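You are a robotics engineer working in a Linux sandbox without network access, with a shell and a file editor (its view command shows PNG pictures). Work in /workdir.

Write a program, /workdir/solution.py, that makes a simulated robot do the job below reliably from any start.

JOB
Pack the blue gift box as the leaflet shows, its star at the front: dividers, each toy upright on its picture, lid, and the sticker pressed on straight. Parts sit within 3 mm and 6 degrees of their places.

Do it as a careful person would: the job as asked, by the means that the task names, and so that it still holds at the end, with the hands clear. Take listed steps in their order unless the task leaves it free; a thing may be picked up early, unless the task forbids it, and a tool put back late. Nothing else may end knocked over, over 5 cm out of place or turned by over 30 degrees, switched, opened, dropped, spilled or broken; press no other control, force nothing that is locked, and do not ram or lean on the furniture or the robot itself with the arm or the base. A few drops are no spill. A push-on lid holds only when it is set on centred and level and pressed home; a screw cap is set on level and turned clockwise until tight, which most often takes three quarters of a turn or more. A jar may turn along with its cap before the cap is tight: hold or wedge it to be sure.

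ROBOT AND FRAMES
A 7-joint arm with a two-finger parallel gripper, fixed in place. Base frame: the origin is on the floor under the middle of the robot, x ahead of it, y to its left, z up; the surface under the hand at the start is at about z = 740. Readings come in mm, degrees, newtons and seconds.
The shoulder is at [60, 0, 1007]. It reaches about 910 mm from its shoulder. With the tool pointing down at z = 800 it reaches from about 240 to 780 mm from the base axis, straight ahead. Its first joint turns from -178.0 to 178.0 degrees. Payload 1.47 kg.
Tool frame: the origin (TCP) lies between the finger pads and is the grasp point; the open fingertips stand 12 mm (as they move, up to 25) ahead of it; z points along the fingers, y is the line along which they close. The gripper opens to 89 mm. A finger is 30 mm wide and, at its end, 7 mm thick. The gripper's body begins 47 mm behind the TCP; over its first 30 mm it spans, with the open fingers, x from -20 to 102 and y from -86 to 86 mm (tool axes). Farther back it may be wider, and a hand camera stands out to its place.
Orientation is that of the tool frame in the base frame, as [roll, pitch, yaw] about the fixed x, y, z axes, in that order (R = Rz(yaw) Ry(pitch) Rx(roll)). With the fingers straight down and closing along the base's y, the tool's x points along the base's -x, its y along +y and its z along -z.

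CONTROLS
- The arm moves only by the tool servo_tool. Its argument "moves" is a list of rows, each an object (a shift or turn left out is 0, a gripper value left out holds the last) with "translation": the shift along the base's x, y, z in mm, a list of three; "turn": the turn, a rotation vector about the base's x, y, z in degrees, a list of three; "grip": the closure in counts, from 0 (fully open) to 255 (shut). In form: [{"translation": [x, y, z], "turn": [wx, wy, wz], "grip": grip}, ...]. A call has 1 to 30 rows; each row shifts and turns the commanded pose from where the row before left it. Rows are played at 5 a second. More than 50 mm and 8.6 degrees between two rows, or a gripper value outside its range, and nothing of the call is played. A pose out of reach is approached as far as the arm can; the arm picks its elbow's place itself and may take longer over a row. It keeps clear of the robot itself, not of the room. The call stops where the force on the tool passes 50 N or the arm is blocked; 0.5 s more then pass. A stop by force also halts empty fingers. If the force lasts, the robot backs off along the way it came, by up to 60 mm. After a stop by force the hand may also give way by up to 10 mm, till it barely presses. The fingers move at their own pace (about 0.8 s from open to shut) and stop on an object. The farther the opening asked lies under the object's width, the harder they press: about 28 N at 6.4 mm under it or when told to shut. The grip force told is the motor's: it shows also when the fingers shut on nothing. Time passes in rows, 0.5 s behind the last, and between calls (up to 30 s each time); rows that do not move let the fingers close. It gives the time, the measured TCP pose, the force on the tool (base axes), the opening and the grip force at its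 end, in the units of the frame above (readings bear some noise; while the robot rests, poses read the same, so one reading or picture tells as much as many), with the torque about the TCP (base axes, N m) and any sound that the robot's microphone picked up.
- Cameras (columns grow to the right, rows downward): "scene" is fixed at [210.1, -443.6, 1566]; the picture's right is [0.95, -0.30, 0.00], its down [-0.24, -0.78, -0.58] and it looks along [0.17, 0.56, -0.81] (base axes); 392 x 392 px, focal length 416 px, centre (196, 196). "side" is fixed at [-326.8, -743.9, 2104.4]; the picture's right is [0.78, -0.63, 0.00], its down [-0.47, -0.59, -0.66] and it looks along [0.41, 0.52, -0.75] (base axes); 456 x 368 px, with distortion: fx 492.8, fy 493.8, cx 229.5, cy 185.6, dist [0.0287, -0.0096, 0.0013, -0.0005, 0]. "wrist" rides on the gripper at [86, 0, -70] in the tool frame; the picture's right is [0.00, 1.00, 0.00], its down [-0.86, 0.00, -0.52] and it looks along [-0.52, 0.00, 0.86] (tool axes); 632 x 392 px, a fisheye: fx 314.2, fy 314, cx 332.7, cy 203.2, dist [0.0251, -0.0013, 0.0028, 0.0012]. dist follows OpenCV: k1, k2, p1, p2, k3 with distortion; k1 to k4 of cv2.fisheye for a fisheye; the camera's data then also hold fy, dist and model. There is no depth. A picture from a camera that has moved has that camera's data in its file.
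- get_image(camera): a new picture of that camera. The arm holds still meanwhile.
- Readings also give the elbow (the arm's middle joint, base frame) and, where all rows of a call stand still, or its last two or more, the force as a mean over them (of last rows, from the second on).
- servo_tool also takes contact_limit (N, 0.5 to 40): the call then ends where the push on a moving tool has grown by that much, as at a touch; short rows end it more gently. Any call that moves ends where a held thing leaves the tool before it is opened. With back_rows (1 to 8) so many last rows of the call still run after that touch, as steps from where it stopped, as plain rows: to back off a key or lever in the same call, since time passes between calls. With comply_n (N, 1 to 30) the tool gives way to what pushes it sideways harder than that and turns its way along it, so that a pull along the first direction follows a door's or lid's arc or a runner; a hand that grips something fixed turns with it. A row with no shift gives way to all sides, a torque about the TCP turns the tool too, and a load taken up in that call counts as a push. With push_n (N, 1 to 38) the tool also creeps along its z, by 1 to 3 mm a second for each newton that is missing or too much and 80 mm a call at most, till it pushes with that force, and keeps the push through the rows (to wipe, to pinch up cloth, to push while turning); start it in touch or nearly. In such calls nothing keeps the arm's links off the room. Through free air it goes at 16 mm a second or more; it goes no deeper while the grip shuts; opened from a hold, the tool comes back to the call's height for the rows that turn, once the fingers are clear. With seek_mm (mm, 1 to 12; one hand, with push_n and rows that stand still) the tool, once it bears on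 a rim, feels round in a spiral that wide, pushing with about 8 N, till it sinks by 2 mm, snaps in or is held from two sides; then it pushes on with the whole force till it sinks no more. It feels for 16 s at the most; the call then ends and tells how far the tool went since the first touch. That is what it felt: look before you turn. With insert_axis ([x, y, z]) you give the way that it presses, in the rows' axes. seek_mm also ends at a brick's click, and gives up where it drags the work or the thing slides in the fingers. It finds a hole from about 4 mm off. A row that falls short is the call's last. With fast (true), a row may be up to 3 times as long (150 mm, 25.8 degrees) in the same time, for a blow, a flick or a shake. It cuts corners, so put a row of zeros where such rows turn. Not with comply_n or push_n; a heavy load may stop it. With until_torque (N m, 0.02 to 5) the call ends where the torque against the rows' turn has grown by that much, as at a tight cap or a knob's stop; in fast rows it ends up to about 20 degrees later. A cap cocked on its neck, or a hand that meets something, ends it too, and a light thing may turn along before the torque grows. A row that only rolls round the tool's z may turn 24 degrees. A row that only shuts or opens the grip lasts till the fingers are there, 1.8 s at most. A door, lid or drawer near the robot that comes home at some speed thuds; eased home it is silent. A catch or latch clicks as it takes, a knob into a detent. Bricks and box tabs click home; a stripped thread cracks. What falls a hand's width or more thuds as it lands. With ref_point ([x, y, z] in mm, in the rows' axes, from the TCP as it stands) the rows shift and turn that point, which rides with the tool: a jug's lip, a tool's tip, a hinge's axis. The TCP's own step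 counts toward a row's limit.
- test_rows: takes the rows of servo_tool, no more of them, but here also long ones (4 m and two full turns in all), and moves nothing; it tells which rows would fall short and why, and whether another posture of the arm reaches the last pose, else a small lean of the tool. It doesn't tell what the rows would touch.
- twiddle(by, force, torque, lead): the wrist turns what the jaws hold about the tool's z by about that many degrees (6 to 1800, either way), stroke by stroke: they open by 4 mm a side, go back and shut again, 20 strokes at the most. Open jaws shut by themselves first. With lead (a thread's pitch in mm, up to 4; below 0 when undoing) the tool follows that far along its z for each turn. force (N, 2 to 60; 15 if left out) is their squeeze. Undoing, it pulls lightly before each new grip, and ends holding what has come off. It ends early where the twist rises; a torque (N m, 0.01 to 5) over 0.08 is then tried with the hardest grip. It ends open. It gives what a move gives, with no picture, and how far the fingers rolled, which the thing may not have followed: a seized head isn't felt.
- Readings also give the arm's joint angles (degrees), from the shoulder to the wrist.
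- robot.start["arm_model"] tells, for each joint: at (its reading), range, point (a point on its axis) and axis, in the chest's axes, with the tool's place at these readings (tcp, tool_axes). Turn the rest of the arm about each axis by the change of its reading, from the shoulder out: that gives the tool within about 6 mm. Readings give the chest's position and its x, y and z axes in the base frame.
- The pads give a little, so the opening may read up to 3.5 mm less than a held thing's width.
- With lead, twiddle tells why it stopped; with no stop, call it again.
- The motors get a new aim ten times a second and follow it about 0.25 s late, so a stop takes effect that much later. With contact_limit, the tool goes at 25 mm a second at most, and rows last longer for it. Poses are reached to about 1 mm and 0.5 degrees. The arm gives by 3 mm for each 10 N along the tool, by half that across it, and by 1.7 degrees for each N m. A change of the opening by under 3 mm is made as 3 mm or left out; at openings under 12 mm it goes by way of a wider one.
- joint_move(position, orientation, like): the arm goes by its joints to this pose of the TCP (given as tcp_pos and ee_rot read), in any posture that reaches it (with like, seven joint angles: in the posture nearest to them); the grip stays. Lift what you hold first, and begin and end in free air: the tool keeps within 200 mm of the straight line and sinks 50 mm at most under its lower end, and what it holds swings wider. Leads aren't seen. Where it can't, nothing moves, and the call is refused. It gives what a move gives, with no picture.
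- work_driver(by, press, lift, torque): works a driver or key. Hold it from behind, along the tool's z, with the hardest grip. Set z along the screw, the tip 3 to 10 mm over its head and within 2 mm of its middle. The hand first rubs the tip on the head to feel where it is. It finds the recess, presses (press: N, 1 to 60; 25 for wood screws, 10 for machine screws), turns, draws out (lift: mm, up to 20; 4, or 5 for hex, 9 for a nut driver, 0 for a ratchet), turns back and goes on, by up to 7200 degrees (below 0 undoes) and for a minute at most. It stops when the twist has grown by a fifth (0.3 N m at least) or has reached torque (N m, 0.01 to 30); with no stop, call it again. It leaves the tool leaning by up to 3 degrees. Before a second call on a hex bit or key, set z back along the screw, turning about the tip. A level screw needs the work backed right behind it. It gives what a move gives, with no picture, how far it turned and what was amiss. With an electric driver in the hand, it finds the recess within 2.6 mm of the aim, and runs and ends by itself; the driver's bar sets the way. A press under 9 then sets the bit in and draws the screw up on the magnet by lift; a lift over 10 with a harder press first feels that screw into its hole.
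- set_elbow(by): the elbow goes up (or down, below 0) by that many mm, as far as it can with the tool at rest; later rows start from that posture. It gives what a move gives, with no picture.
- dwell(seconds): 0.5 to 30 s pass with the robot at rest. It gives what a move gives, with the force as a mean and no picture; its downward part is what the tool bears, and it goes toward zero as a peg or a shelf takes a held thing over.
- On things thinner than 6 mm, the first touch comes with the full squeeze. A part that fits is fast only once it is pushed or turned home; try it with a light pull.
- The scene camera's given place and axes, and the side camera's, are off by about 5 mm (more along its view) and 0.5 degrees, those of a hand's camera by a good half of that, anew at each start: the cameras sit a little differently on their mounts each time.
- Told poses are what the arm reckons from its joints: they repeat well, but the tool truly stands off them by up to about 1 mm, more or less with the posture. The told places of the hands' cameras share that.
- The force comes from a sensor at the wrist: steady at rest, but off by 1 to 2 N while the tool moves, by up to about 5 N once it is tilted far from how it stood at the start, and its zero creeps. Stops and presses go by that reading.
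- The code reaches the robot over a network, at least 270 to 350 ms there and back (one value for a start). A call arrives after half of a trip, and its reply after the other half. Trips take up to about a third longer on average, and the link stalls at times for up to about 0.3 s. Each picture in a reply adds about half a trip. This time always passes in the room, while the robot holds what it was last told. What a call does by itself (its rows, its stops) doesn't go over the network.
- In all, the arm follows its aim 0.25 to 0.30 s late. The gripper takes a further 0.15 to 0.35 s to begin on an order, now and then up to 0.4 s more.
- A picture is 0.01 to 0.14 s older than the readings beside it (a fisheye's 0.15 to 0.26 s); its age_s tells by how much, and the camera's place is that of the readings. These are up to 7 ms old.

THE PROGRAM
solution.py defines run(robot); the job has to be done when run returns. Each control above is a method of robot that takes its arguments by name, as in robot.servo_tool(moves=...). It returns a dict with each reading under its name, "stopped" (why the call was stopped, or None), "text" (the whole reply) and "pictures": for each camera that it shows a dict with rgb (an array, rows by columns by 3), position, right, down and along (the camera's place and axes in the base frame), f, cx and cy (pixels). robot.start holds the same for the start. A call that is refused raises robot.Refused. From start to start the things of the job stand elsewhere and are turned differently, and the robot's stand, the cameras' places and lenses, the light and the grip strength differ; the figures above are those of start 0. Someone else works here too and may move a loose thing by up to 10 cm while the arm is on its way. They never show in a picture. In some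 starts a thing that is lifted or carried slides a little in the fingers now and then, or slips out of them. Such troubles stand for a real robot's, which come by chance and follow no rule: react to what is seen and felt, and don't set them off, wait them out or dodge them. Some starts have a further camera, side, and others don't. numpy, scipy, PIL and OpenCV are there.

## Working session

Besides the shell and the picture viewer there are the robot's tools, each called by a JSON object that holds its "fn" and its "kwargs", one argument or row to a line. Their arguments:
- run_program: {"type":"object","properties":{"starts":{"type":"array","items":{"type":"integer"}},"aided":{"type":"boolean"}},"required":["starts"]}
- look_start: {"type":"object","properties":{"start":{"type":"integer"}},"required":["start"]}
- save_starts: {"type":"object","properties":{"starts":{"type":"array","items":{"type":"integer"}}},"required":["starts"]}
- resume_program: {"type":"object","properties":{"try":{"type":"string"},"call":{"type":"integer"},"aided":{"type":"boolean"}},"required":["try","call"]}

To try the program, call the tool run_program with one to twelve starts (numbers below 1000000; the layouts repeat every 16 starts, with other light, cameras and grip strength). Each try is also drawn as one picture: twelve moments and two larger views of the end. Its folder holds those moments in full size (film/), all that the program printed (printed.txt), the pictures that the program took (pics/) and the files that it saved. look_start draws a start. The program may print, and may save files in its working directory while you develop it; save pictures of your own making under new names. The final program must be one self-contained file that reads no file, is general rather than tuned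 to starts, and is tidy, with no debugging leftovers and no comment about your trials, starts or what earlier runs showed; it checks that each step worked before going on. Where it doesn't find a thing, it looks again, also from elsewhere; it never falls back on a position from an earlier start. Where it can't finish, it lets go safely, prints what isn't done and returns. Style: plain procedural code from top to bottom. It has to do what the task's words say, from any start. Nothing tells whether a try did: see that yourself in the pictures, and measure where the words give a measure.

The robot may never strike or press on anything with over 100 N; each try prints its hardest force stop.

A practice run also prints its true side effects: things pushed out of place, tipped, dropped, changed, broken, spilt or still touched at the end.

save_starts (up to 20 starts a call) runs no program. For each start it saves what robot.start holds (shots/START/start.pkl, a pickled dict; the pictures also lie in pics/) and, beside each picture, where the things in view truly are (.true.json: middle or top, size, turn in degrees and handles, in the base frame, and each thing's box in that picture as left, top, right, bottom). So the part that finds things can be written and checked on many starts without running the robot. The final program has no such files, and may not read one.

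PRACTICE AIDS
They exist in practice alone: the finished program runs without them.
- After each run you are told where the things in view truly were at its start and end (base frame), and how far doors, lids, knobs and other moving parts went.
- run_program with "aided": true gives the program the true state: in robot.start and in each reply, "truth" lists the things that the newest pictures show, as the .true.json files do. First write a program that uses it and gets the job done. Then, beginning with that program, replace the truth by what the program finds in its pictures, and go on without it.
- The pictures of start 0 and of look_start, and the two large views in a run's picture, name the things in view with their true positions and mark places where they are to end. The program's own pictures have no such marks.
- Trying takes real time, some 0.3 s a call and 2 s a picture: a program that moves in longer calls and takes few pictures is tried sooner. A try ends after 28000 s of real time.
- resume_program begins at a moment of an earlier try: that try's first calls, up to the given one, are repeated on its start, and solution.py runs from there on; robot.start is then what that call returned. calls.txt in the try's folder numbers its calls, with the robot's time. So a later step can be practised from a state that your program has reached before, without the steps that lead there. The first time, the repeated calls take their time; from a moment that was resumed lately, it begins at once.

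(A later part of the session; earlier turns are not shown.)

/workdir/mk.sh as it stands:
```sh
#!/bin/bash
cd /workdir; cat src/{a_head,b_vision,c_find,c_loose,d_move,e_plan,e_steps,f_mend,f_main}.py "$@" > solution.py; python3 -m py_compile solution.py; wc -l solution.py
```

```bash
cd /workdir; cat src/f_mend.py src/f_main.py; cat dev/dbg.py dev/ed.py
```

```text
# ---------------------------------------------------------------- putting right what has fallen

def likely_places(views, kind):
    """Where to look for a fallen thing: where the views show its colours, where it has been, and in the box."""
    leaflet = [(W['seen']['leaflet'], FOOTPRINTS['leaflet'])]
    places = [pose[0] for pose, _ in scan(views, kind, 6 if kind in TOYS else 2, leaflet)]
    places += [poses[kind][0] for poses in (W['seen'], W['home']) if kind in poses]
    if kind in TOYS:
        others = [pose[0] for name, pose in W['seen'].items() if name in TOYS and name != kind]
        cells = outward(W['seen']['box'], [(x, y, 30) for x, y in CELLS])
        return places + [cell for cell in cells if all(np.linalg.norm(cell - other) > 20 for other in others)]
    return places + [W['seen']['box'][0]]


def close_up(robot, kind, place):
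    """The likeliest pose of a thing near a place, and its score. Toys that it has pushed aside there are noted too."""
    views = views_about(robot, place, 240)
    for name, pose in W['seen'].items():
        if name in TOYS and name not in W['fallen'] and np.linalg.norm(pose[0] - place) < 70:
            pushed, agreement = fit_toy(views, name, pose, (15, 15, 0, 0, 0, 0))
            W['seen'][name] = pushed if agreement > 0.1 else pose
    return any_pose(views, kind, place)


def search(robot, kind):
    """Finds a toy, a divider or the lid, however it lies."""
    sure, enough = (0.42, 0.2) if kind in TOYS else (0.55, 0.28)
    found = []
    for views in outlooks(robot, kind):
        tried = []
        for guess, score in ranked(any_pose(views, kind, place) for place in likely_places(views, kind)):
            new = all(np.linalg.norm(guess[0] - place) > 20 for place in tried)
            if new and len(tried) < 3 and score > 0.12:
                tried.append(guess[0])
                found = ranked(found + [close_up(robot, kind, guess[0])])
                if found[0][1] > sure:
                    return found[0][0]
    require(found and found[0][1] > enough, f'the {kind} was not found')
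    return found[0][0]


def set_down(robot, tool, wider, asides=(0,)):
    """Carries the load to a tool pose, lowers it until it bears and opens the fingers. It feels for a slot to the sides."""
    travel(robot, raised(tool, 85))
    move(robot, raised(tool, 60))
    for aside in asides:
        aim = outward(tool, (0, aside, 0)), tool[1]
        if aside:
            follow(robot, [raised(ARM['aim'], 4), raised(aim, ARM['aim'][0][2] + 4 - aim[0][2])], 3)
        if sink(robot, aim) < 6:
            break
    W['seen'][LOAD['kind']] = compose(ARM['aim'], LOAD['held'])
    LOAD.clear()
    grip(robot, ARM['width'] + wider)


def put_back(robot):
    """Returns the load to where it stood at first."""
    home = W['home'][LOAD['kind']]
    around = obstacles(LOAD['kind'], home[0])
    tools = [compose(turned(home, yaw * UP), inverse(LOAD['held'])) for yaw in (0, 180)]
    tool = min(tools, key=lambda one: awkwardness(one, 0, around[around[:, 2] > home[0][2] + 5]))
    set_down(robot, tool, 12, (0, 1, -1, 6.5) if LOAD['kind'] in DIVIDERS else (0,))
    let_go(robot, 0)


def toy_rest(kind):
    """The tool pose that stands the held toy on a free spot, or else lays it there so that the next hold can."""
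    held, opening = LOAD['held'], ARM['width'] + 16
    slopes = {pitch: tilt(compose((UP, pointing(0, pitch)), held)) for pitch in range(PITCHES[0], PITCHES[1] + 1)}
    stands = min(slopes.values()) < 12
    pitch = min(slopes, key=lambda pitch: abs(slopes[pitch] - 90 * (not stands)) + abs(pitch) / 20)
    homes = np.array([pose[0] for name, pose in W['home'].items() if name in TOYS])
    options = []
    for spot in np.unique((homes[:, None] + homes).reshape(-1, 3) / 2, axis=0):
        around = obstacles(kind, spot)
        crowding = max(60 - np.linalg.norm((around - spot)[:, :2], axis=1).min(), 0) ** 2 / 3
        for yaw in range(0, 360, 30):
            toy = spot, pointing(yaw, pitch) @ held[1]
            tool = compose(raised(toy, W['table'] - toy_foot(kind, toy)), inverse(held))
            tool = kept_above(tool, opening, W['table'])
            cost = awkwardness(tool, opening, around) + crowding + np.linalg.norm(spot - np.median(homes, 0)) / 5
            cost += 5 * max(240 - stretch(raised(tool, 85)), 0)
            if not stands:
                cost += min(awkwardness(tips_at(spot - 16 * UP, pointing(heading(toy[1][:, 2]) + side, lean), 30), 40, around)
                            for side, lean in ((0, -45), (180, 45)))
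            options.append((tool, -cost))
    return ranked(options)[0][0]


def shift_toy(robot, kind, pose):
    """Takes a toy, however it lies, to a free spot. It ends standing where the hold allows that."""
    W['fallen'].add(kind)
    around = obstacles(kind, pose[0])
    hold = best_hold(kind, toy_holds(kind, pose), around)
    path, opening, pose, gap = hold if hold[3] > 2.5 else snug_hold(kind, pose, around)
    require(gap > -1, f'the {kind} lies where the hand cannot take it')
    open_to(robot, opening)
    take(robot, kind, pose, path, 6)
    set_down(robot, toy_rest(kind), 16)
    let_go(robot, 0)


def right_toy(robot, kind, pose):
    """Takes a toy one step toward standing. True where it stands."""
    floor = W['table'] + 4 * within_box(pose[0])
    pose = (pose[0], np.eye(3)) if tilt(pose) < 22 else pose
    gap = toy_foot(kind, pose) - floor
    W['seen'][kind] = pose = raised(pose, -gap * (gap < 5))
    if tilt(pose) > 0:
        shift_toy(robot, kind, pose)
    return tilt(pose) == 0


def drag(robot, kind, pose):
    """Drags a lying divider lengthwise under the fingertips. False, with nothing done, where that makes no room for a hold."""
    around, way = obstacles(kind, pose[0]), unit(pose[1][:, 0] * [1, 1, 0])
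    middle = outward(pose, (0, 0, -18))

    def in_the_way(distance):
        return (abs((around - middle - distance * way) @ pose[1]) < (DIVIDERS[kind][0] / 2, 30, 12)).all(1).sum()

    options = []
    for distance in (-81, -54, -27, 27, 54, 81):
        path, opening, _, gap = best_hold(kind, divider_holds(kind, (pose[0] + distance * way, pose[1])), around)
        tools = [tips_at(middle + along * way, pointing(easy_yaw(middle, heading(way))), 0) for along in (0, distance)]
        if in_the_way(distance) <= in_the_way(0) and min(gap, *(clearance(tool, 0, around) for tool in tools)) > 1:
            options.append((tools, -awkwardness(path[1], opening, around) - abs(distance)))
    if options:
        start, finish = ranked(options)[0][0]
        open_to(robot, 0)
        travel(robot, raised(start, 80))
        move(robot, raised(start, 25))
        sink(robot, start)
        move(robot, (ARM['aim'][0] + finish[0] - start[0], start[1]), 3, push_n=4)
        lift(robot, 80)
    return bool(options)


def lay_on_rim(robot, kind):
    """Lays the held divider across a corner of the box's rim, where a finger can get under its inner edge."""
    by_faces = ARM['width'] < 10
    held = other_edge(LOAD['held']) if by_faces else LOAD['held']
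    around = obstacles(kind, W['seen']['box'][0])
    options = []
    for x, y, face in product((-1, 1), repeat=3):
        inside = unit(np.array([-x, -y, 0.0]))
        rest = compose(W['seen']['box'], ([85 * x, 76 * y, 63.5] + 66 * inside,
                                          np.array([np.cross(face * UP, inside), face * UP, inside]).T))
        scoops = [scoop(rest, 0, -45 * face, side, 0) for side in (0, 180)]
        (_, entry, shut), risen = scoops[0]
        tool = compose(risen if by_faces else rest, inverse(held))
        cost = awkwardness(raised(tool, 20), 26, around) + min(awkwardness(path[1], 26, around) for path, _ in scoops)
        options.append(((tool, entry[0] - shut[0], risen[1][:, 2]), -cost - 1e6 * (tilt(tool) < 110)))
    tool, down, out = ranked(options)[0][0]
    set_down(robot, tool, 23 if by_faces else 10)
    if by_faces:
        follow(robot, [(tool[0] + down, tool[1]), (tool[0] + down + 35 * out, tool[1])], 3, contact_limit=8)
    let_go(robot, 0)


def right_divider(robot, kind, pose):
    """Takes a divider one step toward standing where the hand can take it in the usual way. True where it does."""
    around, middle = obstacles(kind, pose[0]), outward(pose, (0, 0, -18))
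    if middle[2] < W['table'] + 5:
        flat = about_z(heading(pose[1][:, 0])) @ turn([90 * np.sign(pose[1][2, 1]), 0, 0])
        pose = upright(*middle[:2], 1.5)[0] + 18 * flat[:, 2], flat
    if tilt(pose) < 6 and abs(pose[1][2, 0]) < 0.03 and clearance(divider_grasp(pose), 20, around) > 2:
        W['seen'][kind] = pose[0], about_z(heading(pose[1][:, 0]))
        return True
    path, opening, gripped, gap = best_hold(kind, divider_holds(kind, pose), around)
    if gap < 1.5 and abs(tilt(pose) - 90) < 40 and not within_box(middle) and drag(robot, kind, pose):
        return False
    open_to(robot, opening)
    take(robot, kind, gripped, path, 1.5)
    if ARM['width'] < 10 and LOAD['held'][1][2, 2] < 0:
        put_back(robot)
        return True
    lay_on_rim(robot, kind)
    return False


def right_lid(robot, kind, pose):
    """Sets the lid back on the table, unless it lies there."""
    if tilt(pose) < 3 and pose[0][2] < W['table'] + 4:
        W['seen'][kind] = upright(*pose[0][:2], 0, heading(pose[1][:, 0]))
        return True
    require(tilt(pose) < 50, 'the lid lies where the hand cannot take it')
    on_lid = compose(inverse(W['home'][kind]), lid_grasp(W['home'][kind]))
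    grasp = min((compose(turned(pose, yaw * UP), on_lid) for yaw in (0, 180)), key=lambda tool: abs(roll(tool)))
    open_to(robot, 40)
    take(robot, kind, pose, [backed(grasp, 28), grasp], 12)
    put_back(robot)
    return True


def recover(robot, kind):
    """Finds a thing that no longer stands where it stood, and works on it until it stands. Gives its pose."""
    step = right_toy if kind in TOYS else right_divider if kind in DIVIDERS else right_lid
    W['fallen'].add(kind)
    for _ in range(6):
        if kind != 'lid':
            find_box(robot)
        W['seen'][kind] = search(robot, kind)
        if step(robot, kind, W['seen'][kind]):
            W['fallen'].remove(kind)
            return W['seen'][kind]
    raise Trouble(f'the {kind} could not be put right')


# ---------------------------------------------------------------- the job

def persist(robot, step, *arguments):
    """Does a step. Where it goes wrong, frees the hand and tries again."""
    for left in range(5, -1, -1):
        try:
            return step(robot, *arguments)
        except (Trouble, ValueError, robot.Refused):
            try:
                free_hand(robot)
            except Trouble:
                let_go(robot, 10)
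            if not left:
                raise


def run(robot):
    note(robot.start)
    to_do = ['dividers', 'toys', 'lid', 'sticker']
    try:
        persist(robot, study_table)
        for kind in DIVIDERS:
            persist(robot, fit_divider, kind)
        to_do.remove('dividers')
        # The second round finds any toy that was pushed off its picture in the meantime.
        for kind in 2 * list(W['cells']):
            persist(robot, pack_toy, kind)
        to_do.remove('toys')
        persist(robot, close_lid)
        persist(robot, press_lid)
        to_do.remove('lid')
        persist(robot, lay_sticker)
        require(persist(robot, press_sticker), 'the sticker is not straight on its place')
        print('The gift box is packed.')
    except (Trouble, ValueError, robot.Refused) as trouble:
        if LOAD:
            let_go(robot, 30)
        print(f'Not done: {", ".join(to_do)}, because {trouble}.')


# ======== practice wrapper
import pickle, sys, time, warnings; warnings.filterwarnings("ignore", "Gimbal")
np.set_printoptions(precision=1, suppress=True, linewidth=200)
_LOG = open('log.txt', 'w'); _N = {'pic': 0, 'call': 0, 'truth': [], 'all': {}}
def _log(*a): print(*a, file=_LOG, flush=True)
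def _p(pose): return None if pose is None else f"{pose[0]} {Rotation.from_matrix(pose[1]).as_euler('xyz', degrees=True)}"
def _chain():
    f = sys._getframe(2); o = []
    while f and f.f_code.co_name not in ('run', '_run'):
        if f.f_code.co_name[0] not in '<_' and f.f_code.co_name not in ('follow', 'g', 'look', 'look_from', 'persist'): o.append(f.f_code.co_name)
        f = f.f_back
    return '<'.join(o[:3])
def _nm(k): return ('long' if DIVIDERS[k][0] > 160 else 'short') + ' divider' if k in DIVIDERS else k.replace('free end', 'sticker').replace('laid', 'sticker')
def _held():
    T = [t for t in _N['truth'] if LOAD and _nm(LOAD['kind']) in t['name']]
    if not T: return ''
    t = min(T, key=lambda t: np.linalg.norm(t['centre'] - outward(ARM['pose'], (0, 0, 30))))
    return f"HELD {t['name']} {inward(ARM['pose'], t['centre'])} tilt {t['tilt']} w {ARM['width']}"
class _Spy:
    def __init__(s, r): s.r = r; s.start = r.start; s.Refused = r.Refused
    def __getattr__(s, n):
        def call(**k):
            _N['call'] += 1
            try: r = getattr(s.r, n)(**k)
            except s.r.Refused as e:
                _N['call'] -= 1; _log('  REFUSED', n, str(e)[:160], k if n == 'joint_move' else ''); raise
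            if n == 'get_image':
                name = f"p{_N['pic']:03d}"; _N['pic'] += 1; _N['truth'] = r.get('truth', [])
                pickle.dump(dict(r, p=ARM['pose'][0], R=ARM['pose'][1], width=ARM['width'], W={k: v for k, v in W.items() if k != 'survey'}, LOAD=dict(LOAD), call=_N['call']), open(name + '.pkl', 'wb'))
                _log(f"#{_N['call']} {name}", _chain(), _held())
            else:
                snd = [l for l in r['text'].split('\n') if 'sound' in l or 'heard' in l]
                _log(f" #{_N['call']} {r['time_s']:.0f}s", _chain(), r['tcp_pos'], 'F', r['contact_force'], 'w', r['width'], 'q', [int(a) for a in r['joint angles']], *(['STOP', r['stopped'][15:50]] if r['stopped'] else []), *snd)
                if snd or (r['stopped'] and 'contact_limit' not in k): print('!', _N['call'], _chain(), LOAD.get('kind'), round(r['tcp_pos'][2]), (r['stopped'] or '')[15:45], *snd)
            return r
        return call
def _wrap(name, fmt):
    if name not in globals(): return
    f = globals()[name]
    def g(*a, **k):
        r = f(*a, **k); _log('   ', name, fmt(r, *a)); return r
    globals()[name] = g
def _tr(kind, pose):
    t = [t for t in _N['truth'] if _nm(kind) in t['name']]
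    if not t or pose is None: return ''
    t = min(t, key=lambda t: np.linalg.norm(t['centre'] - pose[0])); return f"TRUE {t['centre']} {t['yaw']} tilt {t['tilt']}"
def _rel(kind):
    b = [t for t in _N['truth'] if 'gift box' in t['name']]; t = [t for t in _N['truth'] if kind in t['name']]
    if not b or not t: return None
    box = W['seen']['box']
    return box[1].T @ (np.array(t[0]['centre']) - b[0]['centre'])
_wrap('refit', lambda r, v, kind, pose, *a: f"{kind} {_p(r)} d {None if r is None else inward(pose, r[0])} q {_N.get('q', 0):.2f} {_tr(kind, r or pose)}")
_wrap('measure_load', lambda r, v: f"{LOAD['kind']} {_p(LOAD['held'])}")
_wrap('seek', lambda r, v, kind, *a: f"{kind} {[(p[0][:2].round().tolist(), round(float(q), 2)) for p, q in r[:3]]}")
_wrap('study_table', lambda r, *a: f"{W['mount']} {_p(W['seen']['box'])} {list(W['cells'])}")
_wrap('find_toy', lambda r, robot, kind: f"{kind} {(r := np.linalg.norm(r)):.1f} " + (f"ERR {inward(W['seen']['box'], W['seen'][kind][0])[:2] - W['cells'][kind]} true {None if _rel(kind) is None else _rel(kind)[:2] - W['cells'][kind]}" if r < 30 else ''))
for _n in ('sink', 'press'): _wrap(_n, lambda r, *a: f'{r:.1f}')
for _n in ('slip_between_walls', 'divider_seated', 'lid_seated'): _wrap(_n, lambda r, *a: r)
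for _n in ('fit_edges', 'fit_toy'):
    def _g(*a, _f=globals()[_n], **k):
        r = _f(*a, **k); _N['q'] = r[1]; return r
    globals()[_n] = _g
def _sticker(r, *a):
    t = [t for t in _N['truth'] if 'sticker' in t['name']]; b = [t for t in _N['truth'] if 'lid' in t['name']]; R = W['seen']['box'][1]
    if t and b: print('sticker true', (R.T @ (np.array(t[0]['centre']) - b[0]['centre']) - [53, -47, 0])[:2], int(wrap(t[0]['yaw'] - heading(R[:, 0])).round()), t[0]['foot_top_z'], 'lid', b[0]['foot_top_z'], 'flip', W['flip'], 'lays', _N.get('lays'))
_wrap('press_sticker', _sticker)
def _rf(v, kind, pose, *a, _f=refit):
    r = _f(v, kind, pose, *a)
    if kind in ('free end', 'laid'): _N.setdefault('lays', []).append(r and inward(pose, r[0])[:2].round(1).tolist())
    return r
refit = _rf
def _toys(robot, _f=close_lid):
    if 'said' not in _N:
        _N['said'] = 1; print('toys', ' '.join(f"{k[:4]} {v}" for k, v in _N['all'].items()), 'table', round(W['table'], 1))
    return _f(robot)
close_lid = _toys
def _ft(robot, kind, _f=find_toy):
    r = _f(robot, kind); e = _rel(kind)
    if 1.6 < np.linalg.norm(r) < 8: print('A', kind, f"{np.linalg.norm(r):.1f}/{np.nan if e is None else np.linalg.norm(e[:2] - W['cells'][kind]):.1f}")
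    _N['all'][kind] = f"{np.linalg.norm(r):.1f}/{np.nan if e is None else np.linalg.norm(e[:2] - W['cells'][kind]):.1f}"
    return r
find_toy = _ft
def _se(robot, kind, _f=search):
    P = _f(robot, kind); c = outward(P, (0, 0, -18 if kind in DIVIDERS else 22 if kind == 'lid' else 0))
    t = min([t for t in _N['truth'] if _nm(kind) in t['name']], key=lambda t: np.linalg.norm(t['centre'] - c), default=None)
    print('S', _N['call'], kind, 'box' * int(within_box(c)), f"z{c[2] - W['table']:.0f} t{tilt(P):.0f}", t and f"e{np.linalg.norm(t['centre'] - c):.0f} t{t['tilt']}")
    return P
search = _se
def _sn(kind, pose, around, _f=snug_hold):
    h = _f(kind, pose, around); t = h[0][1]
    print(f" N c{h[3]:.1f} o{h[1]:.0f} lean{180 - tilt(t):.0f} tip{tip_height(t, h[1]) - W['table']:.0f} skew{np.degrees(np.arcsin(abs(t[1][:, 1] @ h[2][1][:, 2]))):.0f}")
    return h
snug_hold = _sn
def _bh(kind, holds, around, _f=best_hold):
    h = _f(kind, holds, around)
    if h and sys._getframe(1).f_code.co_name != 'drag': print(f" H c{h[3]:.0f} o{h[1]:.0f} lean{180 - tilt(h[0][1]):.0f} z{compose(inverse(h[0][1]), h[2])[1][2, 2]:.1f}")
    return h
best_hold = _bh
_wrap('any_pose', lambda r, v, kind, place: f"{kind} {place} -> {_p(r[0])} {r[1]:.2f}")
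for _n in ('drag', 'lay_on_rim', 'put_back'):
    def _g(*a, _f=globals()[_n], _n=_n):
        print(' ', _n, _N['call'], end=' '); r = _f(*a); print('' if r is None else r); return r
    globals()[_n] = _g
def _init(s, text):
    Exception.__init__(s, text); print('T', _N['call'], text); _log('TROUBLE', text)
Trouble.__init__ = _init
_run = run
def run(robot):
    t = time.process_time()
    try: _run(_Spy(robot))
    except Trouble as e: print("GAVE UP", e)
    except SystemExit: pass
    finally: print('cpu', round(time.process_time() - t), 'pics', _N['pic'])
import glob
def sub(a, b, files='/workdir/src/*.py'):
    hits=[f for f in sorted(glob.glob(files)) for _ in range(open(f).read().count(a))]
    if len(hits)!=1: print('!! FAILED', len(hits), repr(a[:70])); return
    s=open(hits[0]).read(); open(hits[0],'w').write(s.replace(a,b))
def redef(name, text):
    """replace a top-level function (text '' removes it)"""
    import re
    for f in sorted(glob.glob('/workdir/src/*.py')):
        s=open(f).read(); m=re.search(r'^def %s\(.*?(?=^\S|\Z)'%name, s.replace('\ndef %s('%name,'\ndef %s('%name), re.S|re.M)
        i=s.find('\ndef %s('%name)
        if i<0: continue
        m=re.search(r'\n\n\n(?=\S)', s[i+1:]); j=i+1+m.start() if m else len(s.rstrip('\n'))
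        s=s[:i+1]+text.strip('\n')+s[j:] if text else s[:i-2]+s[j:]
        open(f,'w').write(s); return
    print('!! NO DEF', name)
```

```bash
cd /workdir; cp -r src src_bak7; ./mk.sh dev/dbg.py
```

```text
2015 solution.py
```

{"fn": "run_program", "kwargs": {
  "starts": [282,283,284,285,286,287],
  "aided": true
}}

```text
start 282: the program ran to its end; ended at 1203 s after 608 calls; force stops 0; side effects: none; picture: runs/061_start282/film.png
truly, at the start (base frame, mm): toy gift box middle [327.0, 506.0, 771.0], turned 53.0 degrees; long divider middle [2.0, 618.0, 763.0], turned -55.0 degrees; short divider middle [-25.0, 598.0, 763.0], turned -55.0 degrees; long divider middle [58.0, 657.0, 763.0], turned -55.0 degrees; short divider middle [30.0, 637.0, 763.0], turned -55.0 degrees; wooden skittle middle [455.0, 76.0, 766.0], turned 45.0 degrees; wooden tree middle [571.0, 207.0, 766.0], turned -154.0 degrees; wooden rocket middle [460.0, 415.0, 766.0], turned -117.0 degrees; wooden bell middle [403.0, 314.0, 766.0], turned -69.0 degrees; wooden lighthouse middle [483.0, 352.0, 766.0], turned 127.0 degrees; wooden toadstool middle [274.0, 340.0, 766.0], turned -173.0 degrees; wooden drum middle [108.0, 407.0, 763.0], turned -103.0 degrees; wooden cupcake middle [330.0, 266.0, 766.0], turned -22.0 degrees; wooden tower middle [436.0, 247.0, 766.0], turned -173.0 degrees; ribboned lid middle [150.0, 739.0, 762.0], turned -45.0 degrees; gift sticker middle [596.0, 446.0, 816.0], turned -66.0 degrees
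truly, at the end (base frame, mm): toy gift box middle [322.0, 514.0, 771.0], turned 54.0 degrees; long divider middle [303.0, 529.0, 762.0], turned -126.0 degrees; short divider middle [306.0, 492.0, 762.0], turned -36.0 degrees; long divider middle [342.0, 500.0, 762.0], turned -126.0 degrees; short divider middle [339.0, 536.0, 762.0], turned -36.0 degrees; wooden skittle middle [250.0, 501.0, 770.0], turned 180.0 degrees; wooden tree middle [282.0, 544.0, 770.0], turned -31.0 degrees; wooden rocket middle [316.0, 589.0, 770.0], turned -27.0 degrees; wooden bell middle [289.0, 470.0, 770.0], turned -54.0 degrees; wooden lighthouse middle [323.0, 516.0, 770.0], turned -127.0 degrees; wooden toadstool middle [354.0, 558.0, 770.0], turned -173.0 degrees; wooden drum middle [331.0, 441.0, 767.0], turned -44.0 degrees; wooden cupcake middle [362.0, 486.0, 770.0], turned -58.0 degrees; wooden tower middle [396.0, 530.0, 770.0], turned -67.0 degrees; ribboned lid middle [323.0, 514.0, 806.0], turned -126.0 degrees; gift sticker middle [387.0, 533.0, 805.0], turned 53.0 degrees
A skittle 1.9/1.5
A toadstool 2.1/2.2
A bell 1.8/1.9
! 348 carry<travel<line_up cupcake 892 10: the held thing left the to heard: thud
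T 348 the cupcake slipped out of the fingers
S 383 cupcake  z19 t79 e2 t77
 H c195 o44 lean29 z-0.6
S 433 cupcake  z26 t0 e1 t0
A drum 1.7/1.5
A skittle 2.0/1.5
A toadstool 1.9/2.2
A bell 1.6/1.9
toys rock 0.7/1.4 tree 1.1/1.4 skit 2.0/1.5 toad 1.9/2.2 ligh 1.5/1.0 bell 1.6/1.9 towe 0.6/0.2 cupc 1.3/0.9 drum 1.3/1.5 table 739.8
sticker true [0.2 6.7] -1 [805.0, 805.0] lid [784.0, 829.0] flip 180 lays [[0.9, 0.2], [0.4, 6.0], [0.4, 6.1]]
T 608 the sticker is not straight on its place
Not done: sticker, because the sticker is not straight on its place.
cpu 104 pics 91

start 283: the program ran to its end; ended at 990 s after 523 calls; force stops 0; side effects: none; picture: runs/061_start283/film.png
truly, at the start (base frame, mm): toy gift box middle [270.0, 491.0, 771.0], turned 59.0 degrees; long divider middle [-12.0, 574.0, 763.0], turned -46.0 degrees; short divider middle [-37.0, 550.0, 763.0], turned -46.0 degrees; long divider middle [37.0, 620.0, 763.0], turned -46.0 degrees; short divider middle [12.0, 597.0, 763.0], turned -46.0 degrees; wooden skittle middle [142.0, 405.0, 766.0], turned 48.0 degrees; wooden tree middle [449.0, 295.0, 766.0], turned -93.0 degrees; wooden rocket middle [366.0, 199.0, 766.0], turned -135.0 degrees; wooden bell middle [446.0, 49.0, 766.0], turned 159.0 degrees; wooden lighthouse middle [453.0, 396.0, 766.0], turned 23.0 degrees; wooden toadstool middle [191.0, 339.0, 766.0], turned 101.0 degrees; wooden drum middle [350.0, 315.0, 763.0], turned -21.0 degrees; wooden cupcake middle [69.0, 471.0, 766.0], turned 167.0 degrees; wooden tower middle [540.0, 253.0, 766.0], turned -28.0 degrees; ribboned lid middle [155.0, 671.0, 762.0], turned -45.0 degrees; gift sticker middle [536.0, 325.0, 816.0], turned -50.0 degrees
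truly, at the end (base frame, mm): toy gift box middle [271.0, 494.0, 771.0], turned 59.0 degrees; long divider middle [250.0, 507.0, 762.0], turned -121.0 degrees; short divider middle [285.0, 518.0, 762.0], turned -31.0 degrees; long divider middle [292.0, 482.0, 762.0], turned -121.0 degrees; short divider middle [256.0, 471.0, 762.0], turned -31.0 degrees; wooden skittle middle [199.0, 472.0, 770.0], turned 122.0 degrees; wooden tree middle [229.0, 519.0, 770.0], turned 11.0 degrees; wooden rocket middle [258.0, 567.0, 770.0], turned -15.0 degrees; wooden bell middle [242.0, 446.0, 770.0], turned -156.0 degrees; wooden lighthouse middle [271.0, 494.0, 770.0], turned 127.0 degrees; wooden toadstool middle [300.0, 541.0, 770.0], turned 86.0 degrees; wooden drum middle [284.0, 421.0, 767.0], turned 85.0 degrees; wooden cupcake middle [312.0, 470.0, 770.0], turned -134.0 degrees; wooden tower middle [341.0, 516.0, 770.0], turned 46.0 degrees; ribboned lid middle [271.0, 494.0, 806.0], turned -121.0 degrees; gift sticker middle [340.0, 516.0, 805.0], turned 59.0 degrees
A tower 1.8/1.0
A cupcake 1.8/1.6
A cupcake 1.9/1.5
toys rock 1.1/1.4 tree 1.1/1.5 skit 0.6/1.0 toad 0.6/1.7 ligh 0.4/1.0 bell 0.2/0.6 towe 1.6/2.0 cupc 1.9/1.5 drum 0.0/1.2 table 739.8
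sticker true [ 1.3 -0.9] 0 [805.0, 805.0] lid [784.0, 829.0] flip 180 lays [[-2.6, 1.7], [2.0, -0.9], [1.4, -0.3], [1.2, -0.3]]
The gift box is packed.
cpu 62 pics 75

start 284: the program ran to its end; ended at 1024 s after 560 calls; force stops 0; side effects: none; picture: runs/061_start284/film.png
truly, at the start (base frame, mm): toy gift box middle [455.0, 254.0, 771.0], turned -87.0 degrees; long divider middle [330.0, 476.0, 763.0], turned -95.0 degrees; short divider middle [296.0, 479.0, 763.0], turned -95.0 degrees; long divider middle [398.0, 471.0, 763.0], turned -95.0 degrees; short divider middle [364.0, 474.0, 763.0], turned -95.0 degrees; wooden skittle middle [296.0, 222.0, 766.0], turned -65.0 degrees; wooden tree middle [527.0, 67.0, 766.0], turned -86.0 degrees; wooden rocket middle [475.0, -137.0, 766.0], turned -123.0 degrees; wooden bell middle [322.0, 75.0, 766.0], turned 166.0 degrees; wooden lighthouse middle [589.0, 155.0, 766.0], turned 119.0 degrees; wooden toadstool middle [411.0, -205.0, 766.0], turned -98.0 degrees; wooden drum middle [389.0, 31.0, 763.0], turned 142.0 degrees; wooden cupcake middle [302.0, 163.0, 766.0], turned -158.0 degrees; wooden tower middle [447.0, -56.0, 766.0], turned 99.0 degrees; ribboned lid middle [535.0, 493.0, 762.0], turned 99.0 degrees; gift sticker middle [582.0, -81.0, 816.0], turned -122.0 degrees
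truly, at the end (base frame, mm): toy gift box middle [459.0, 265.0, 771.0], turned -87.0 degrees; long divider middle [484.0, 267.0, 762.0], turned -87.0 degrees; short divider middle [458.0, 293.0, 762.0], turned -177.0 degrees; long divider middle [435.0, 264.0, 762.0], turned -87.0 degrees; short divider middle [460.0, 238.0, 762.0], turned -177.0 degrees; wooden skittle middle [504.0, 324.0, 770.0], turned -110.0 degrees; wooden tree middle [509.0, 269.0, 770.0], turned -86.0 degrees; wooden rocket middle [512.0, 213.0, 770.0], turned -108.0 degrees; wooden bell middle [456.0, 321.0, 770.0], turned -119.0 degrees; wooden lighthouse middle [460.0, 265.0, 770.0], turned 43.0 degrees; wooden toadstool middle [462.0, 211.0, 770.0], turned 22.0 degrees; wooden drum middle [406.0, 318.0, 767.0], turned 171.0 degrees; wooden cupcake middle [409.0, 264.0, 770.0], turned 172.0 degrees; wooden tower middle [413.0, 207.0, 770.0], turned 116.0 degrees; ribboned lid middle [460.0, 266.0, 806.0], turned 93.0 degrees; gift sticker middle [414.0, 211.0, 805.0], turned -87.0 degrees
A skittle 1.7/1.1
A drum 3.0/2.5
T 381 the drum is not on its picture
A drum 2.7/2.5
T 392 the fingers met something at the drum
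A drum 2.4/2.4
T 404 the fingers met something at the drum
A drum 2.6/2.5
A skittle 1.7/1.2
toys rock 0.1/0.6 tree 0.9/0.6 skit 1.7/1.2 toad 1.0/0.5 ligh 0.5/1.0 bell 0.3/0.5 towe 0.3/0.3 cupc 1.3/1.1 drum 0.9/0.6 table 739.6
sticker true [-0.7 -2. ] 0 [805.0, 805.0] lid [784.0, 829.0] flip 0 lays [[-0.3, -1.7], [-0.7, -1.2], [-0.8, -1.1]]
The gift box is packed.
cpu 66 pics 77

start 285: the program ran to its end; ended at 922 s after 507 calls; force stops 0; side effects: none; picture: runs/061_start285/film.png
truly, at the start (base frame, mm): toy gift box middle [286.0, 537.0, 771.0], turned 44.0 degrees; long divider middle [33.0, 543.0, 763.0], turned -43.0 degrees; short divider middle [10.0, 518.0, 763.0], turned -43.0 degrees; long divider middle [79.0, 593.0, 763.0], turned -43.0 degrees; short divider middle [56.0, 568.0, 763.0], turned -43.0 degrees; wooden skittle middle [358.0, 306.0, 766.0], turned -52.0 degrees; wooden tree middle [538.0, 307.0, 766.0], turned -19.0 degrees; wooden rocket middle [269.0, 336.0, 766.0], turned -1.0 degrees; wooden bell middle [470.0, 278.0, 766.0], turned -95.0 degrees; wooden lighthouse middle [222.0, 635.0, 766.0], turned 43.0 degrees; wooden toadstool middle [299.0, 216.0, 766.0], turned -40.0 degrees; wooden drum middle [95.0, 436.0, 763.0], turned -35.0 degrees; wooden cupcake middle [473.0, 182.0, 766.0], turned 99.0 degrees; wooden tower middle [383.0, 450.0, 766.0], turned -86.0 degrees; ribboned lid middle [112.0, 735.0, 762.0], turned -43.0 degrees; gift sticker middle [540.0, 411.0, 816.0], turned -30.0 degrees
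truly, at the end (base frame, mm): toy gift box middle [291.0, 546.0, 771.0], turned 44.0 degrees; long divider middle [274.0, 564.0, 762.0], turned -136.0 degrees; short divider middle [271.0, 526.0, 762.0], turned -46.0 degrees; long divider middle [308.0, 528.0, 762.0], turned -136.0 degrees; short divider middle [311.0, 565.0, 762.0], turned -46.0 degrees; wooden skittle middle [218.0, 542.0, 770.0], turned 38.0 degrees; wooden tree middle [257.0, 581.0, 770.0], turned 86.0 degrees; wooden rocket middle [297.0, 620.0, 770.0], turned 74.0 degrees; wooden bell middle [251.0, 508.0, 770.0], turned -80.0 degrees; wooden lighthouse middle [292.0, 547.0, 770.0], turned 58.0 degrees; wooden toadstool middle [332.0, 584.0, 770.0], turned -40.0 degrees; wooden drum middle [287.0, 472.0, 767.0], turned 10.0 degrees; wooden cupcake middle [325.0, 511.0, 770.0], turned -156.0 degrees; wooden tower middle [366.0, 549.0, 770.0], turned -11.0 degrees; ribboned lid middle [291.0, 546.0, 806.0], turned -136.0 degrees; gift sticker middle [362.0, 551.0, 805.0], turned 45.0 degrees
toys rock 0.1/0.9 tree 1.1/0.7 skit 1.2/1.3 toad 0.8/1.1 ligh 0.7/1.4 bell 0.6/0.4 towe 0.2/0.7 cupc 1.1/1.5 drum 0.7/0.8 table 739.8
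sticker true [1.3 0.9] 1 [805.0, 805.0] lid [784.0, 829.0] flip 180 lays [[-1.2, 0.8], [0.5, 0.5], [0.6, 0.5]]
The gift box is packed.
cpu 61 pics 73

start 286: the program ran to its end; ended at 1098 s after 591 calls; force stops 0; side effects: none; picture: runs/061_start286/film.png
truly, at the start (base frame, mm): toy gift box middle [298.0, 489.0, 771.0], turned -41.0 degrees; long divider middle [55.0, 587.0, 763.0], turned -32.0 degrees; short divider middle [37.0, 558.0, 763.0], turned -32.0 degrees; long divider middle [92.0, 645.0, 763.0], turned -32.0 degrees; short divider middle [74.0, 616.0, 763.0], turned -32.0 degrees; wooden skittle middle [422.0, 397.0, 766.0], turned -39.0 degrees; wooden tree middle [459.0, 341.0, 766.0], turned 148.0 degrees; wooden rocket middle [509.0, 492.0, 766.0], turned 171.0 degrees; wooden bell middle [391.0, 183.0, 766.0], turned -98.0 degrees; wooden lighthouse middle [237.0, 621.0, 766.0], turned 168.0 degrees; wooden toadstool middle [351.0, 327.0, 766.0], turned 36.0 degrees; wooden drum middle [561.0, 178.0, 763.0], turned -159.0 degrees; wooden cupcake middle [440.0, 547.0, 766.0], turned 68.0 degrees; wooden tower middle [201.0, 388.0, 766.0], turned 18.0 degrees; ribboned lid middle [171.0, 744.0, 762.0], turned -45.0 degrees; gift sticker middle [567.0, 399.0, 816.0], turned -68.0 degrees
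truly, at the end (base frame, mm): toy gift box middle [298.0, 500.0, 771.0], turned -41.0 degrees; long divider middle [314.0, 518.0, 762.0], turned -41.0 degrees; short divider middle [318.0, 481.0, 762.0], turned -132.0 degrees; long divider middle [282.0, 481.0, 762.0], turned -41.0 degrees; short divider middle [277.0, 518.0, 762.0], turned -131.0 degrees; wooden skittle middle [289.0, 573.0, 770.0], turned -39.0 degrees; wooden tree middle [330.0, 537.0, 770.0], turned 164.0 degrees; wooden rocket middle [372.0, 500.0, 770.0], turned 52.0 degrees; wooden bell middle [256.0, 537.0, 770.0], turned 97.0 degrees; wooden lighthouse middle [297.0, 500.0, 770.0], turned 108.0 degrees; wooden toadstool middle [340.0, 463.0, 770.0], turned 127.0 degrees; wooden drum middle [225.0, 498.0, 767.0], turned -131.0 degrees; wooden cupcake middle [264.0, 463.0, 770.0], turned -22.0 degrees; wooden tower middle [306.0, 426.0, 770.0], turned 4.0 degrees; ribboned lid middle [298.0, 500.0, 806.0], turned -41.0 degrees; gift sticker middle [307.0, 430.0, 805.0], turned -41.0 degrees
A bell 2.2/2.1
T 348 the fingers missed the cupcake
S 388 cupcake  z26 t0 e1 t0
A drum 2.4/1.7
T 435 the drum is not on its picture
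A drum 2.2/1.7
A bell 2.5/2.1
A drum 2.3/1.8
toys rock 0.7/1.4 tree 1.1/1.4 skit 0.6/0.6 toad 0.6/0.4 ligh 0.9/2.0 bell 0.5/0.7 towe 1.0/1.7 cupc 0.9/1.3 drum 2.3/1.8 table 740.3
sticker true [-0.1  0.3] 0 [805.0, 805.0] lid [784.0, 829.0] flip 0 lays [[0.6, 0.4], [-0.1, -0.1], [-0.1, -0.1]]
The gift box is packed.
cpu 86 pics 85

start 287: the program ran to its end; ended at 1018 s after 561 calls; force stops 0; side effects: none; picture: runs/061_start287/film.png
truly, at the start (base frame, mm): toy gift box middle [470.0, 237.0, 771.0], turned -91.0 degrees; long divider middle [286.0, 392.0, 763.0], turned -93.0 degrees; short divider middle [252.0, 394.0, 763.0], turned -93.0 degrees; long divider middle [353.0, 389.0, 763.0], turned -93.0 degrees; short divider middle [320.0, 391.0, 763.0], turned -93.0 degrees; wooden skittle middle [451.0, -122.0, 766.0], turned 89.0 degrees; wooden tree middle [355.0, 30.0, 766.0], turned 177.0 degrees; wooden rocket middle [334.0, 213.0, 766.0], turned 86.0 degrees; wooden bell middle [263.0, -64.0, 766.0], turned -13.0 degrees; wooden lighthouse middle [449.0, 76.0, 766.0], turned -87.0 degrees; wooden toadstool middle [376.0, -33.0, 766.0], turned -22.0 degrees; wooden drum middle [245.0, 182.0, 763.0], turned 122.0 degrees; wooden cupcake middle [361.0, -96.0, 766.0], turned -162.0 degrees; wooden tower middle [306.0, -147.0, 766.0], turned -11.0 degrees; ribboned lid middle [496.0, 473.0, 762.0], turned -99.0 degrees; gift sticker middle [537.0, -58.0, 816.0], turned -126.0 degrees
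truly, at the end (base frame, mm): toy gift box middle [474.0, 243.0, 771.0], turned -92.0 degrees; long divider middle [498.0, 243.0, 762.0], turned -92.0 degrees; short divider middle [473.0, 216.0, 762.0], turned 178.0 degrees; long divider middle [450.0, 244.0, 762.0], turned -92.0 degrees; short divider middle [475.0, 271.0, 762.0], turned 178.0 degrees; wooden skittle middle [525.0, 298.0, 770.0], turned 104.0 degrees; wooden tree middle [522.0, 242.0, 770.0], turned 162.0 degrees; wooden rocket middle [522.0, 186.0, 770.0], turned 52.0 degrees; wooden bell middle [475.0, 298.0, 770.0], turned 92.0 degrees; wooden lighthouse middle [474.0, 242.0, 770.0], turned -102.0 degrees; wooden toadstool middle [471.0, 188.0, 770.0], turned 65.0 degrees; wooden drum middle [427.0, 300.0, 767.0], turned 78.0 degrees; wooden cupcake middle [424.0, 245.0, 770.0], turned -147.0 degrees; wooden tower middle [423.0, 189.0, 770.0], turned 19.0 degrees; ribboned lid middle [474.0, 243.0, 806.0], turned -92.0 degrees; gift sticker middle [425.0, 190.0, 805.0], turned -91.0 degrees
T 183 the fingers missed the rocket
S 221 rocket  z26 t0 e0 t0
toys rock 0.4/0.3 tree 0.8/1.6 skit 1.0/1.2 toad 0.8/1.9 ligh 0.6/0.0 bell 0.2/0.6 towe 0.4/0.3 cupc 0.8/1.5 drum 0.9/0.7 table 740.0
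sticker true [ 1.3 -0.6] 1 [805.0, 805.0] lid [784.0, 829.0] flip 0 lays [[1.4, -1.1], [1.8, -0.8], [1.8, -0.8]]
The gift box is packed.
cpu 86 pics 83
```

```bash
cd /workdir; grep -n "peel_sticker" runs/061_start282/log.txt | head -1; awk '/peel_sticker|roll_out|lay_sticker/{f=1} f' runs/061_start282/log.txt | cut -c1-220 | head -60; cat dev/show.sh
```

```text
747:#543 p084 locate<peel_sticker<lay_sticker 
#543 p084 locate<peel_sticker<lay_sticker 
    refit sticker [594.2 449.6 815.3] [  0.    0.  -66.1] d [-3.5 -1.5  0. ] q 0.73 TRUE [596.0, 446.0, 816.0] -66.0 tilt 0
 #544 1069s grip<open_to<peel_sticker [587.9, 442.7, 924.9] F [-0.7, 0.5, -0.1] w 18.0 q [40, 52, 0, 46, 0, 81, 105]
 #545 1072s move<peel_sticker<lay_sticker [544.9, 426.9, 873.9] F [-0.7, 0.3, -0.1] w 18.0 q [73, 29, -35, 118, -29, -2, 142]
 #546 1076s move<peel_sticker<lay_sticker [544.3, 427.0, 831.2] F [-0.5, 0.3, 0.1] w 18.0 q [74, 36, -37, 118, -26, -8, 144]
 #547 1080s peel_sticker<lay_sticker [567.0, 438.1, 837.4] F [-0.7, 0.3, 0.0] w 18.0 q [68, 37, -31, 112, -26, -5, 142]
 #548 1082s grip<peel_sticker<lay_sticker [567.4, 438.2, 837.4] F [0.8, 1.1, 0.4] w 0.4 q [68, 37, -31, 112, -26, -5, 142]
 #549 1085s move<peel_sticker<lay_sticker [558.8, 434.9, 868.6] F [-0.9, 0.5, -0.5] w 0.4 q [68, 31, -31, 114, -31, -1, 144]
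 #550 1086s move<peel_sticker<lay_sticker [559.2, 434.9, 903.4] F [-0.4, 0.1, -0.1] w 0.4 q [66, 26, -28, 114, -31, 3, 141]
 #551 1089s swing<peel_sticker<lay_sticker [553.2, 432.0, 980.1] F [-0.5, 0.6, -0.1] w 0.4 q [47, 29, -6, 77, 0, 63, 107]
#552 p085 peel_sticker<lay_sticker 
    refit sticker None d None q 0.00 TRUE [562.0, 430.0, 941.0] -66.0 tilt 80
 #553 1094s carry<travel<locate [379.5, 540.9, 980.1] F [-0.5, 0.3, 0.0] w 0.4 q [42, 32, 19, 72, 0, 75, 6]
 #554 1095s move<travel<locate [379.2, 541.3, 909.8] F [-0.7, 0.3, -0.1] w 0.4 q [41, 34, 19, 81, -1, 64, 5]
#555 p086 locate<roll_out<lay_sticker HELD gift sticker [ 4.8  0.4 39.3] tilt 80 w 0.4
    refit box [324.  517.6 739.8] [ 0.   0.  53.4] d [0.2 0.1 0. ] q 0.99 TRUE [324.0, 517.0, 771.0] 53.0 tilt 0
 #556 1097s move<travel<roll_out [379.4, 541.1, 880.5] F [-0.6, 0.3, -0.6] w 0.4 q [41, 36, 19, 83, -1, 61, 4]
#557 p087 roll_out<lay_sticker HELD gift sticker [ 4.9  0.2 39.1] tilt 80 w 0.4
    refit box [323.7 517.4 739.8] [ 0.   0.  53.4] d [-0.4  0.1  0. ] q 1.01 TRUE [324.0, 517.0, 771.0] 53.0 tilt 0
 #558 1104s roll_out<lay_sticker [402.1, 520.8, 845.5] F [-0.6, -0.4, 0.4] w 0.4 q [39, 38, 18, 86, -1, 56, 1]
 #559 1106s roll_out<lay_sticker [403.2, 520.0, 837.1] F [-0.1, 0.0, 0.2] w 0.4 q [39, 38, 18, 86, -1, 55, 1]
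#560 p088 roll_out<lay_sticker HELD gift sticker [  4.6 -18.2  25.6] tilt 1 w 0.4
    refit box [323.7 517.7 739.8] [ 0.   0.  53.6] d [0.3 0.2 0. ] q 0.97 TRUE [324.0, 517.0, 771.0] 54.0 tilt 0
    refit free end [393.4 532.7 805.3] [ 0.   0.  53.4] d [0.9 0.2 0. ] q 0.82 TRUE [388.0, 537.0, 815.0] 54.0 tilt 1
 #561 1109s grip<lay_sticker [403.3, 520.0, 837.3] F [-0.7, 0.4, 0.0] w 18.0 q [39, 38, 18, 86, -1, 55, 1]
 #562 1112s lay_sticker [403.3, 520.0, 830.6] F [-0.7, -0.3, 1.3] w 18.0 q [45, 38, 13, 86, -10, 56, 8] STOP 10: the force on the tool changed b
 #563 1113s grip<open_to<let_go [403.3, 520.1, 830.6] F [-0.6, 0.5, -0.2] w 40.0 q [45, 38, 13, 86, -10, 56, 8]
 #564 1115s move<lift<let_go [402.8, 519.4, 857.7] F [-0.9, 0.5, -0.1] w 40.0 q [45, 36, 14, 85, -9, 59, 8]
 #565 1116s move<lift<let_go [403.0, 520.2, 908.0] F [-1.0, 0.0, -0.3] w 40.0 q [45, 33, 14, 81, -8, 66, 8]
 #566 1118s grip<open_to<locate [402.9, 520.3, 907.7] F [-0.6, 0.5, -0.2] w 88.8 q [45, 33, 14, 81, -8, 66, 8]
 #567 1120s move<travel<locate [389.0, 522.3, 861.9] F [-0.8, 0.5, -0.3] w 88.8 q [43, 26, 15, 106, -11, 34, 7]
#568 p089 locate<find_sticker<press_sticker 
    refit box [323.8 517.7 739.8] [ 0.   0.  53.5] d [ 0.  -0.1  0. ] q 0.97 TRUE [325.0, 517.0, 771.0] 53.0 tilt 0
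    refit laid [388.5 536.2 805.3] [ 0.  0. 53.] d [0.4 6.  0. ] q 0.99 TRUE [389.0, 536.0, 805.0] 53.0 tilt 0
 #569 1123s grip<open_to<press [389.0, 522.4, 861.8] F [-0.8, 0.6, 0.0] w 0.0 q [43, 26, 15, 106, -11, 34, 7]
 #570 1125s move<travel<press [368.5, 543.1, 854.8] F [-0.8, 0.7, -0.4] w 0.0 q [49, 36, 14, 85, -10, 59, 13]
 #571 1127s move<press<press_sticker [367.9, 542.5, 831.9] F [-0.7, 0.5, 0.0] w 0.0 q [49, 38, 14, 86, -10, 56, 14]
 #572 1130s move<press<press_sticker [368.2, 543.1, 829.7] F [-1.1, -0.3, 1.6] w 0.0 q [49, 38, 14, 86, -11, 56, 14] STOP 12: the force on the tool changed b
 #573 1132s move<lift<press [368.2, 543.0, 854.5] F [-0.4, 0.8, 0.0] w 0.0 q [49, 36, 14, 85, -10, 59, 13]
    press 0.0
 #574 1133s move<travel<press [379.0, 534.3, 853.9] F [-0.5, 0.6, -0.3] w 0.0 q [48, 36, 14, 85, -9, 59, 12]
 #575 1135s move<press<press_sticker [378.9, 534.4, 832.4] F [-0.6, 0.6, 0.0] w 0.0 q [48, 38, 14, 86, -10, 56, 12]
 #576 1138s move<press<press_sticker [379.0, 534.8, 829.7] F [-1.0, 0.0, 1.3] w 0.0 q [48, 38, 14, 86, -10, 56, 12] STOP 12: the force on the tool changed b
 #577 1140s move<lift<press [378.1, 533.4, 852.8] F [-0.4, 0.5, -0.7] w 0.0 q [48, 36, 14, 86, -9, 58, 12]
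    press 0.0
 #578 1141s move<travel<press [390.3, 527.9, 856.1] F [-0.8, 0.3, -0.1] w 0.0 q [46, 36, 14, 85, -9, 59, 10]
 #579 1142s move<press<press_sticker [390.3, 527.1, 833.9] F [-0.7, 0.7, 0.1] w 0.0 q [47, 38, 14, 86, -10, 56, 11]
 #580 1146s move<press<press_sticker [390.6, 528.0, 829.3] F [-2.3, -1.9, 8.4] w 0.0 q [47, 38, 14, 86, -10, 55, 11]
 #581 1147s move<lift<press [390.7, 526.9, 848.7] F [-0.5, 0.6, 0.1] w 0.0 q [46, 37, 14, 85, -10, 58, 10]
    press -0.4
 #582 1148s move<travel<press [399.6, 518.7, 854.8] F [-0.4, 0.7, -0.2] w 0.0 q [45, 36, 14, 86, -10, 58, 9]
 #583 1150s move<press<press_sticker [399.9, 518.6, 832.1] F [-0.6, 0.7, 0.0] w 0.0 q [46, 37, 13, 87, -10, 55, 9]
 #584 1154s move<press<press_sticker [400.3, 519.4, 829.7] F [-0.9, 0.2, 0.9] w 0.0 q [46, 38, 13, 87, -10, 55, 9] STOP 12: the force on the tool changed b
 #585 1155s move<lift<press [400.0, 519.4, 854.0] F [-0.3, 0.9, 0.1] w 0.0 q [45, 36, 14, 86, -10, 58, 9]
    press 0.0
 #586 1157s move<travel<press [377.8, 553.0, 854.4] F [-0.5, 0.7, 0.0] w 0.0 q [49, 40, 14, 80, -10, 61, 13]
 #587 1160s move<press<press_sticker [376.8, 553.0, 832.4] F [-0.6, 0.8, -0.3] w 0.0 q [49, 41, 14, 81, -10, 58, 13]
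 #588 1163s move<press<press_sticker [377.1, 553.9, 829.8] F [-0.7, 0.2, 1.1] w 0.0 q [49, 41, 14, 81, -11, 58, 13] STOP 12: the force on the tool changed b
 #589 1165s move<lift<press [376.2, 553.3, 853.3] F [-0.5, 0.8, -0.4] w 0.0 q [49, 39, 14, 80, -10, 61, 13]
    press 0.1
show () 
{ 
    grep -n "" runs/$1/log.txt | sed -E 's/ q \[[^]]*\]//; s/ +/ /g; s/\[ /[/g' | awk -v a="#$2 " -v n=$3 'index($0,a)&&!f{f=1} f&&n-->0' | cut -c1-${4:-165};
    echo
}
```

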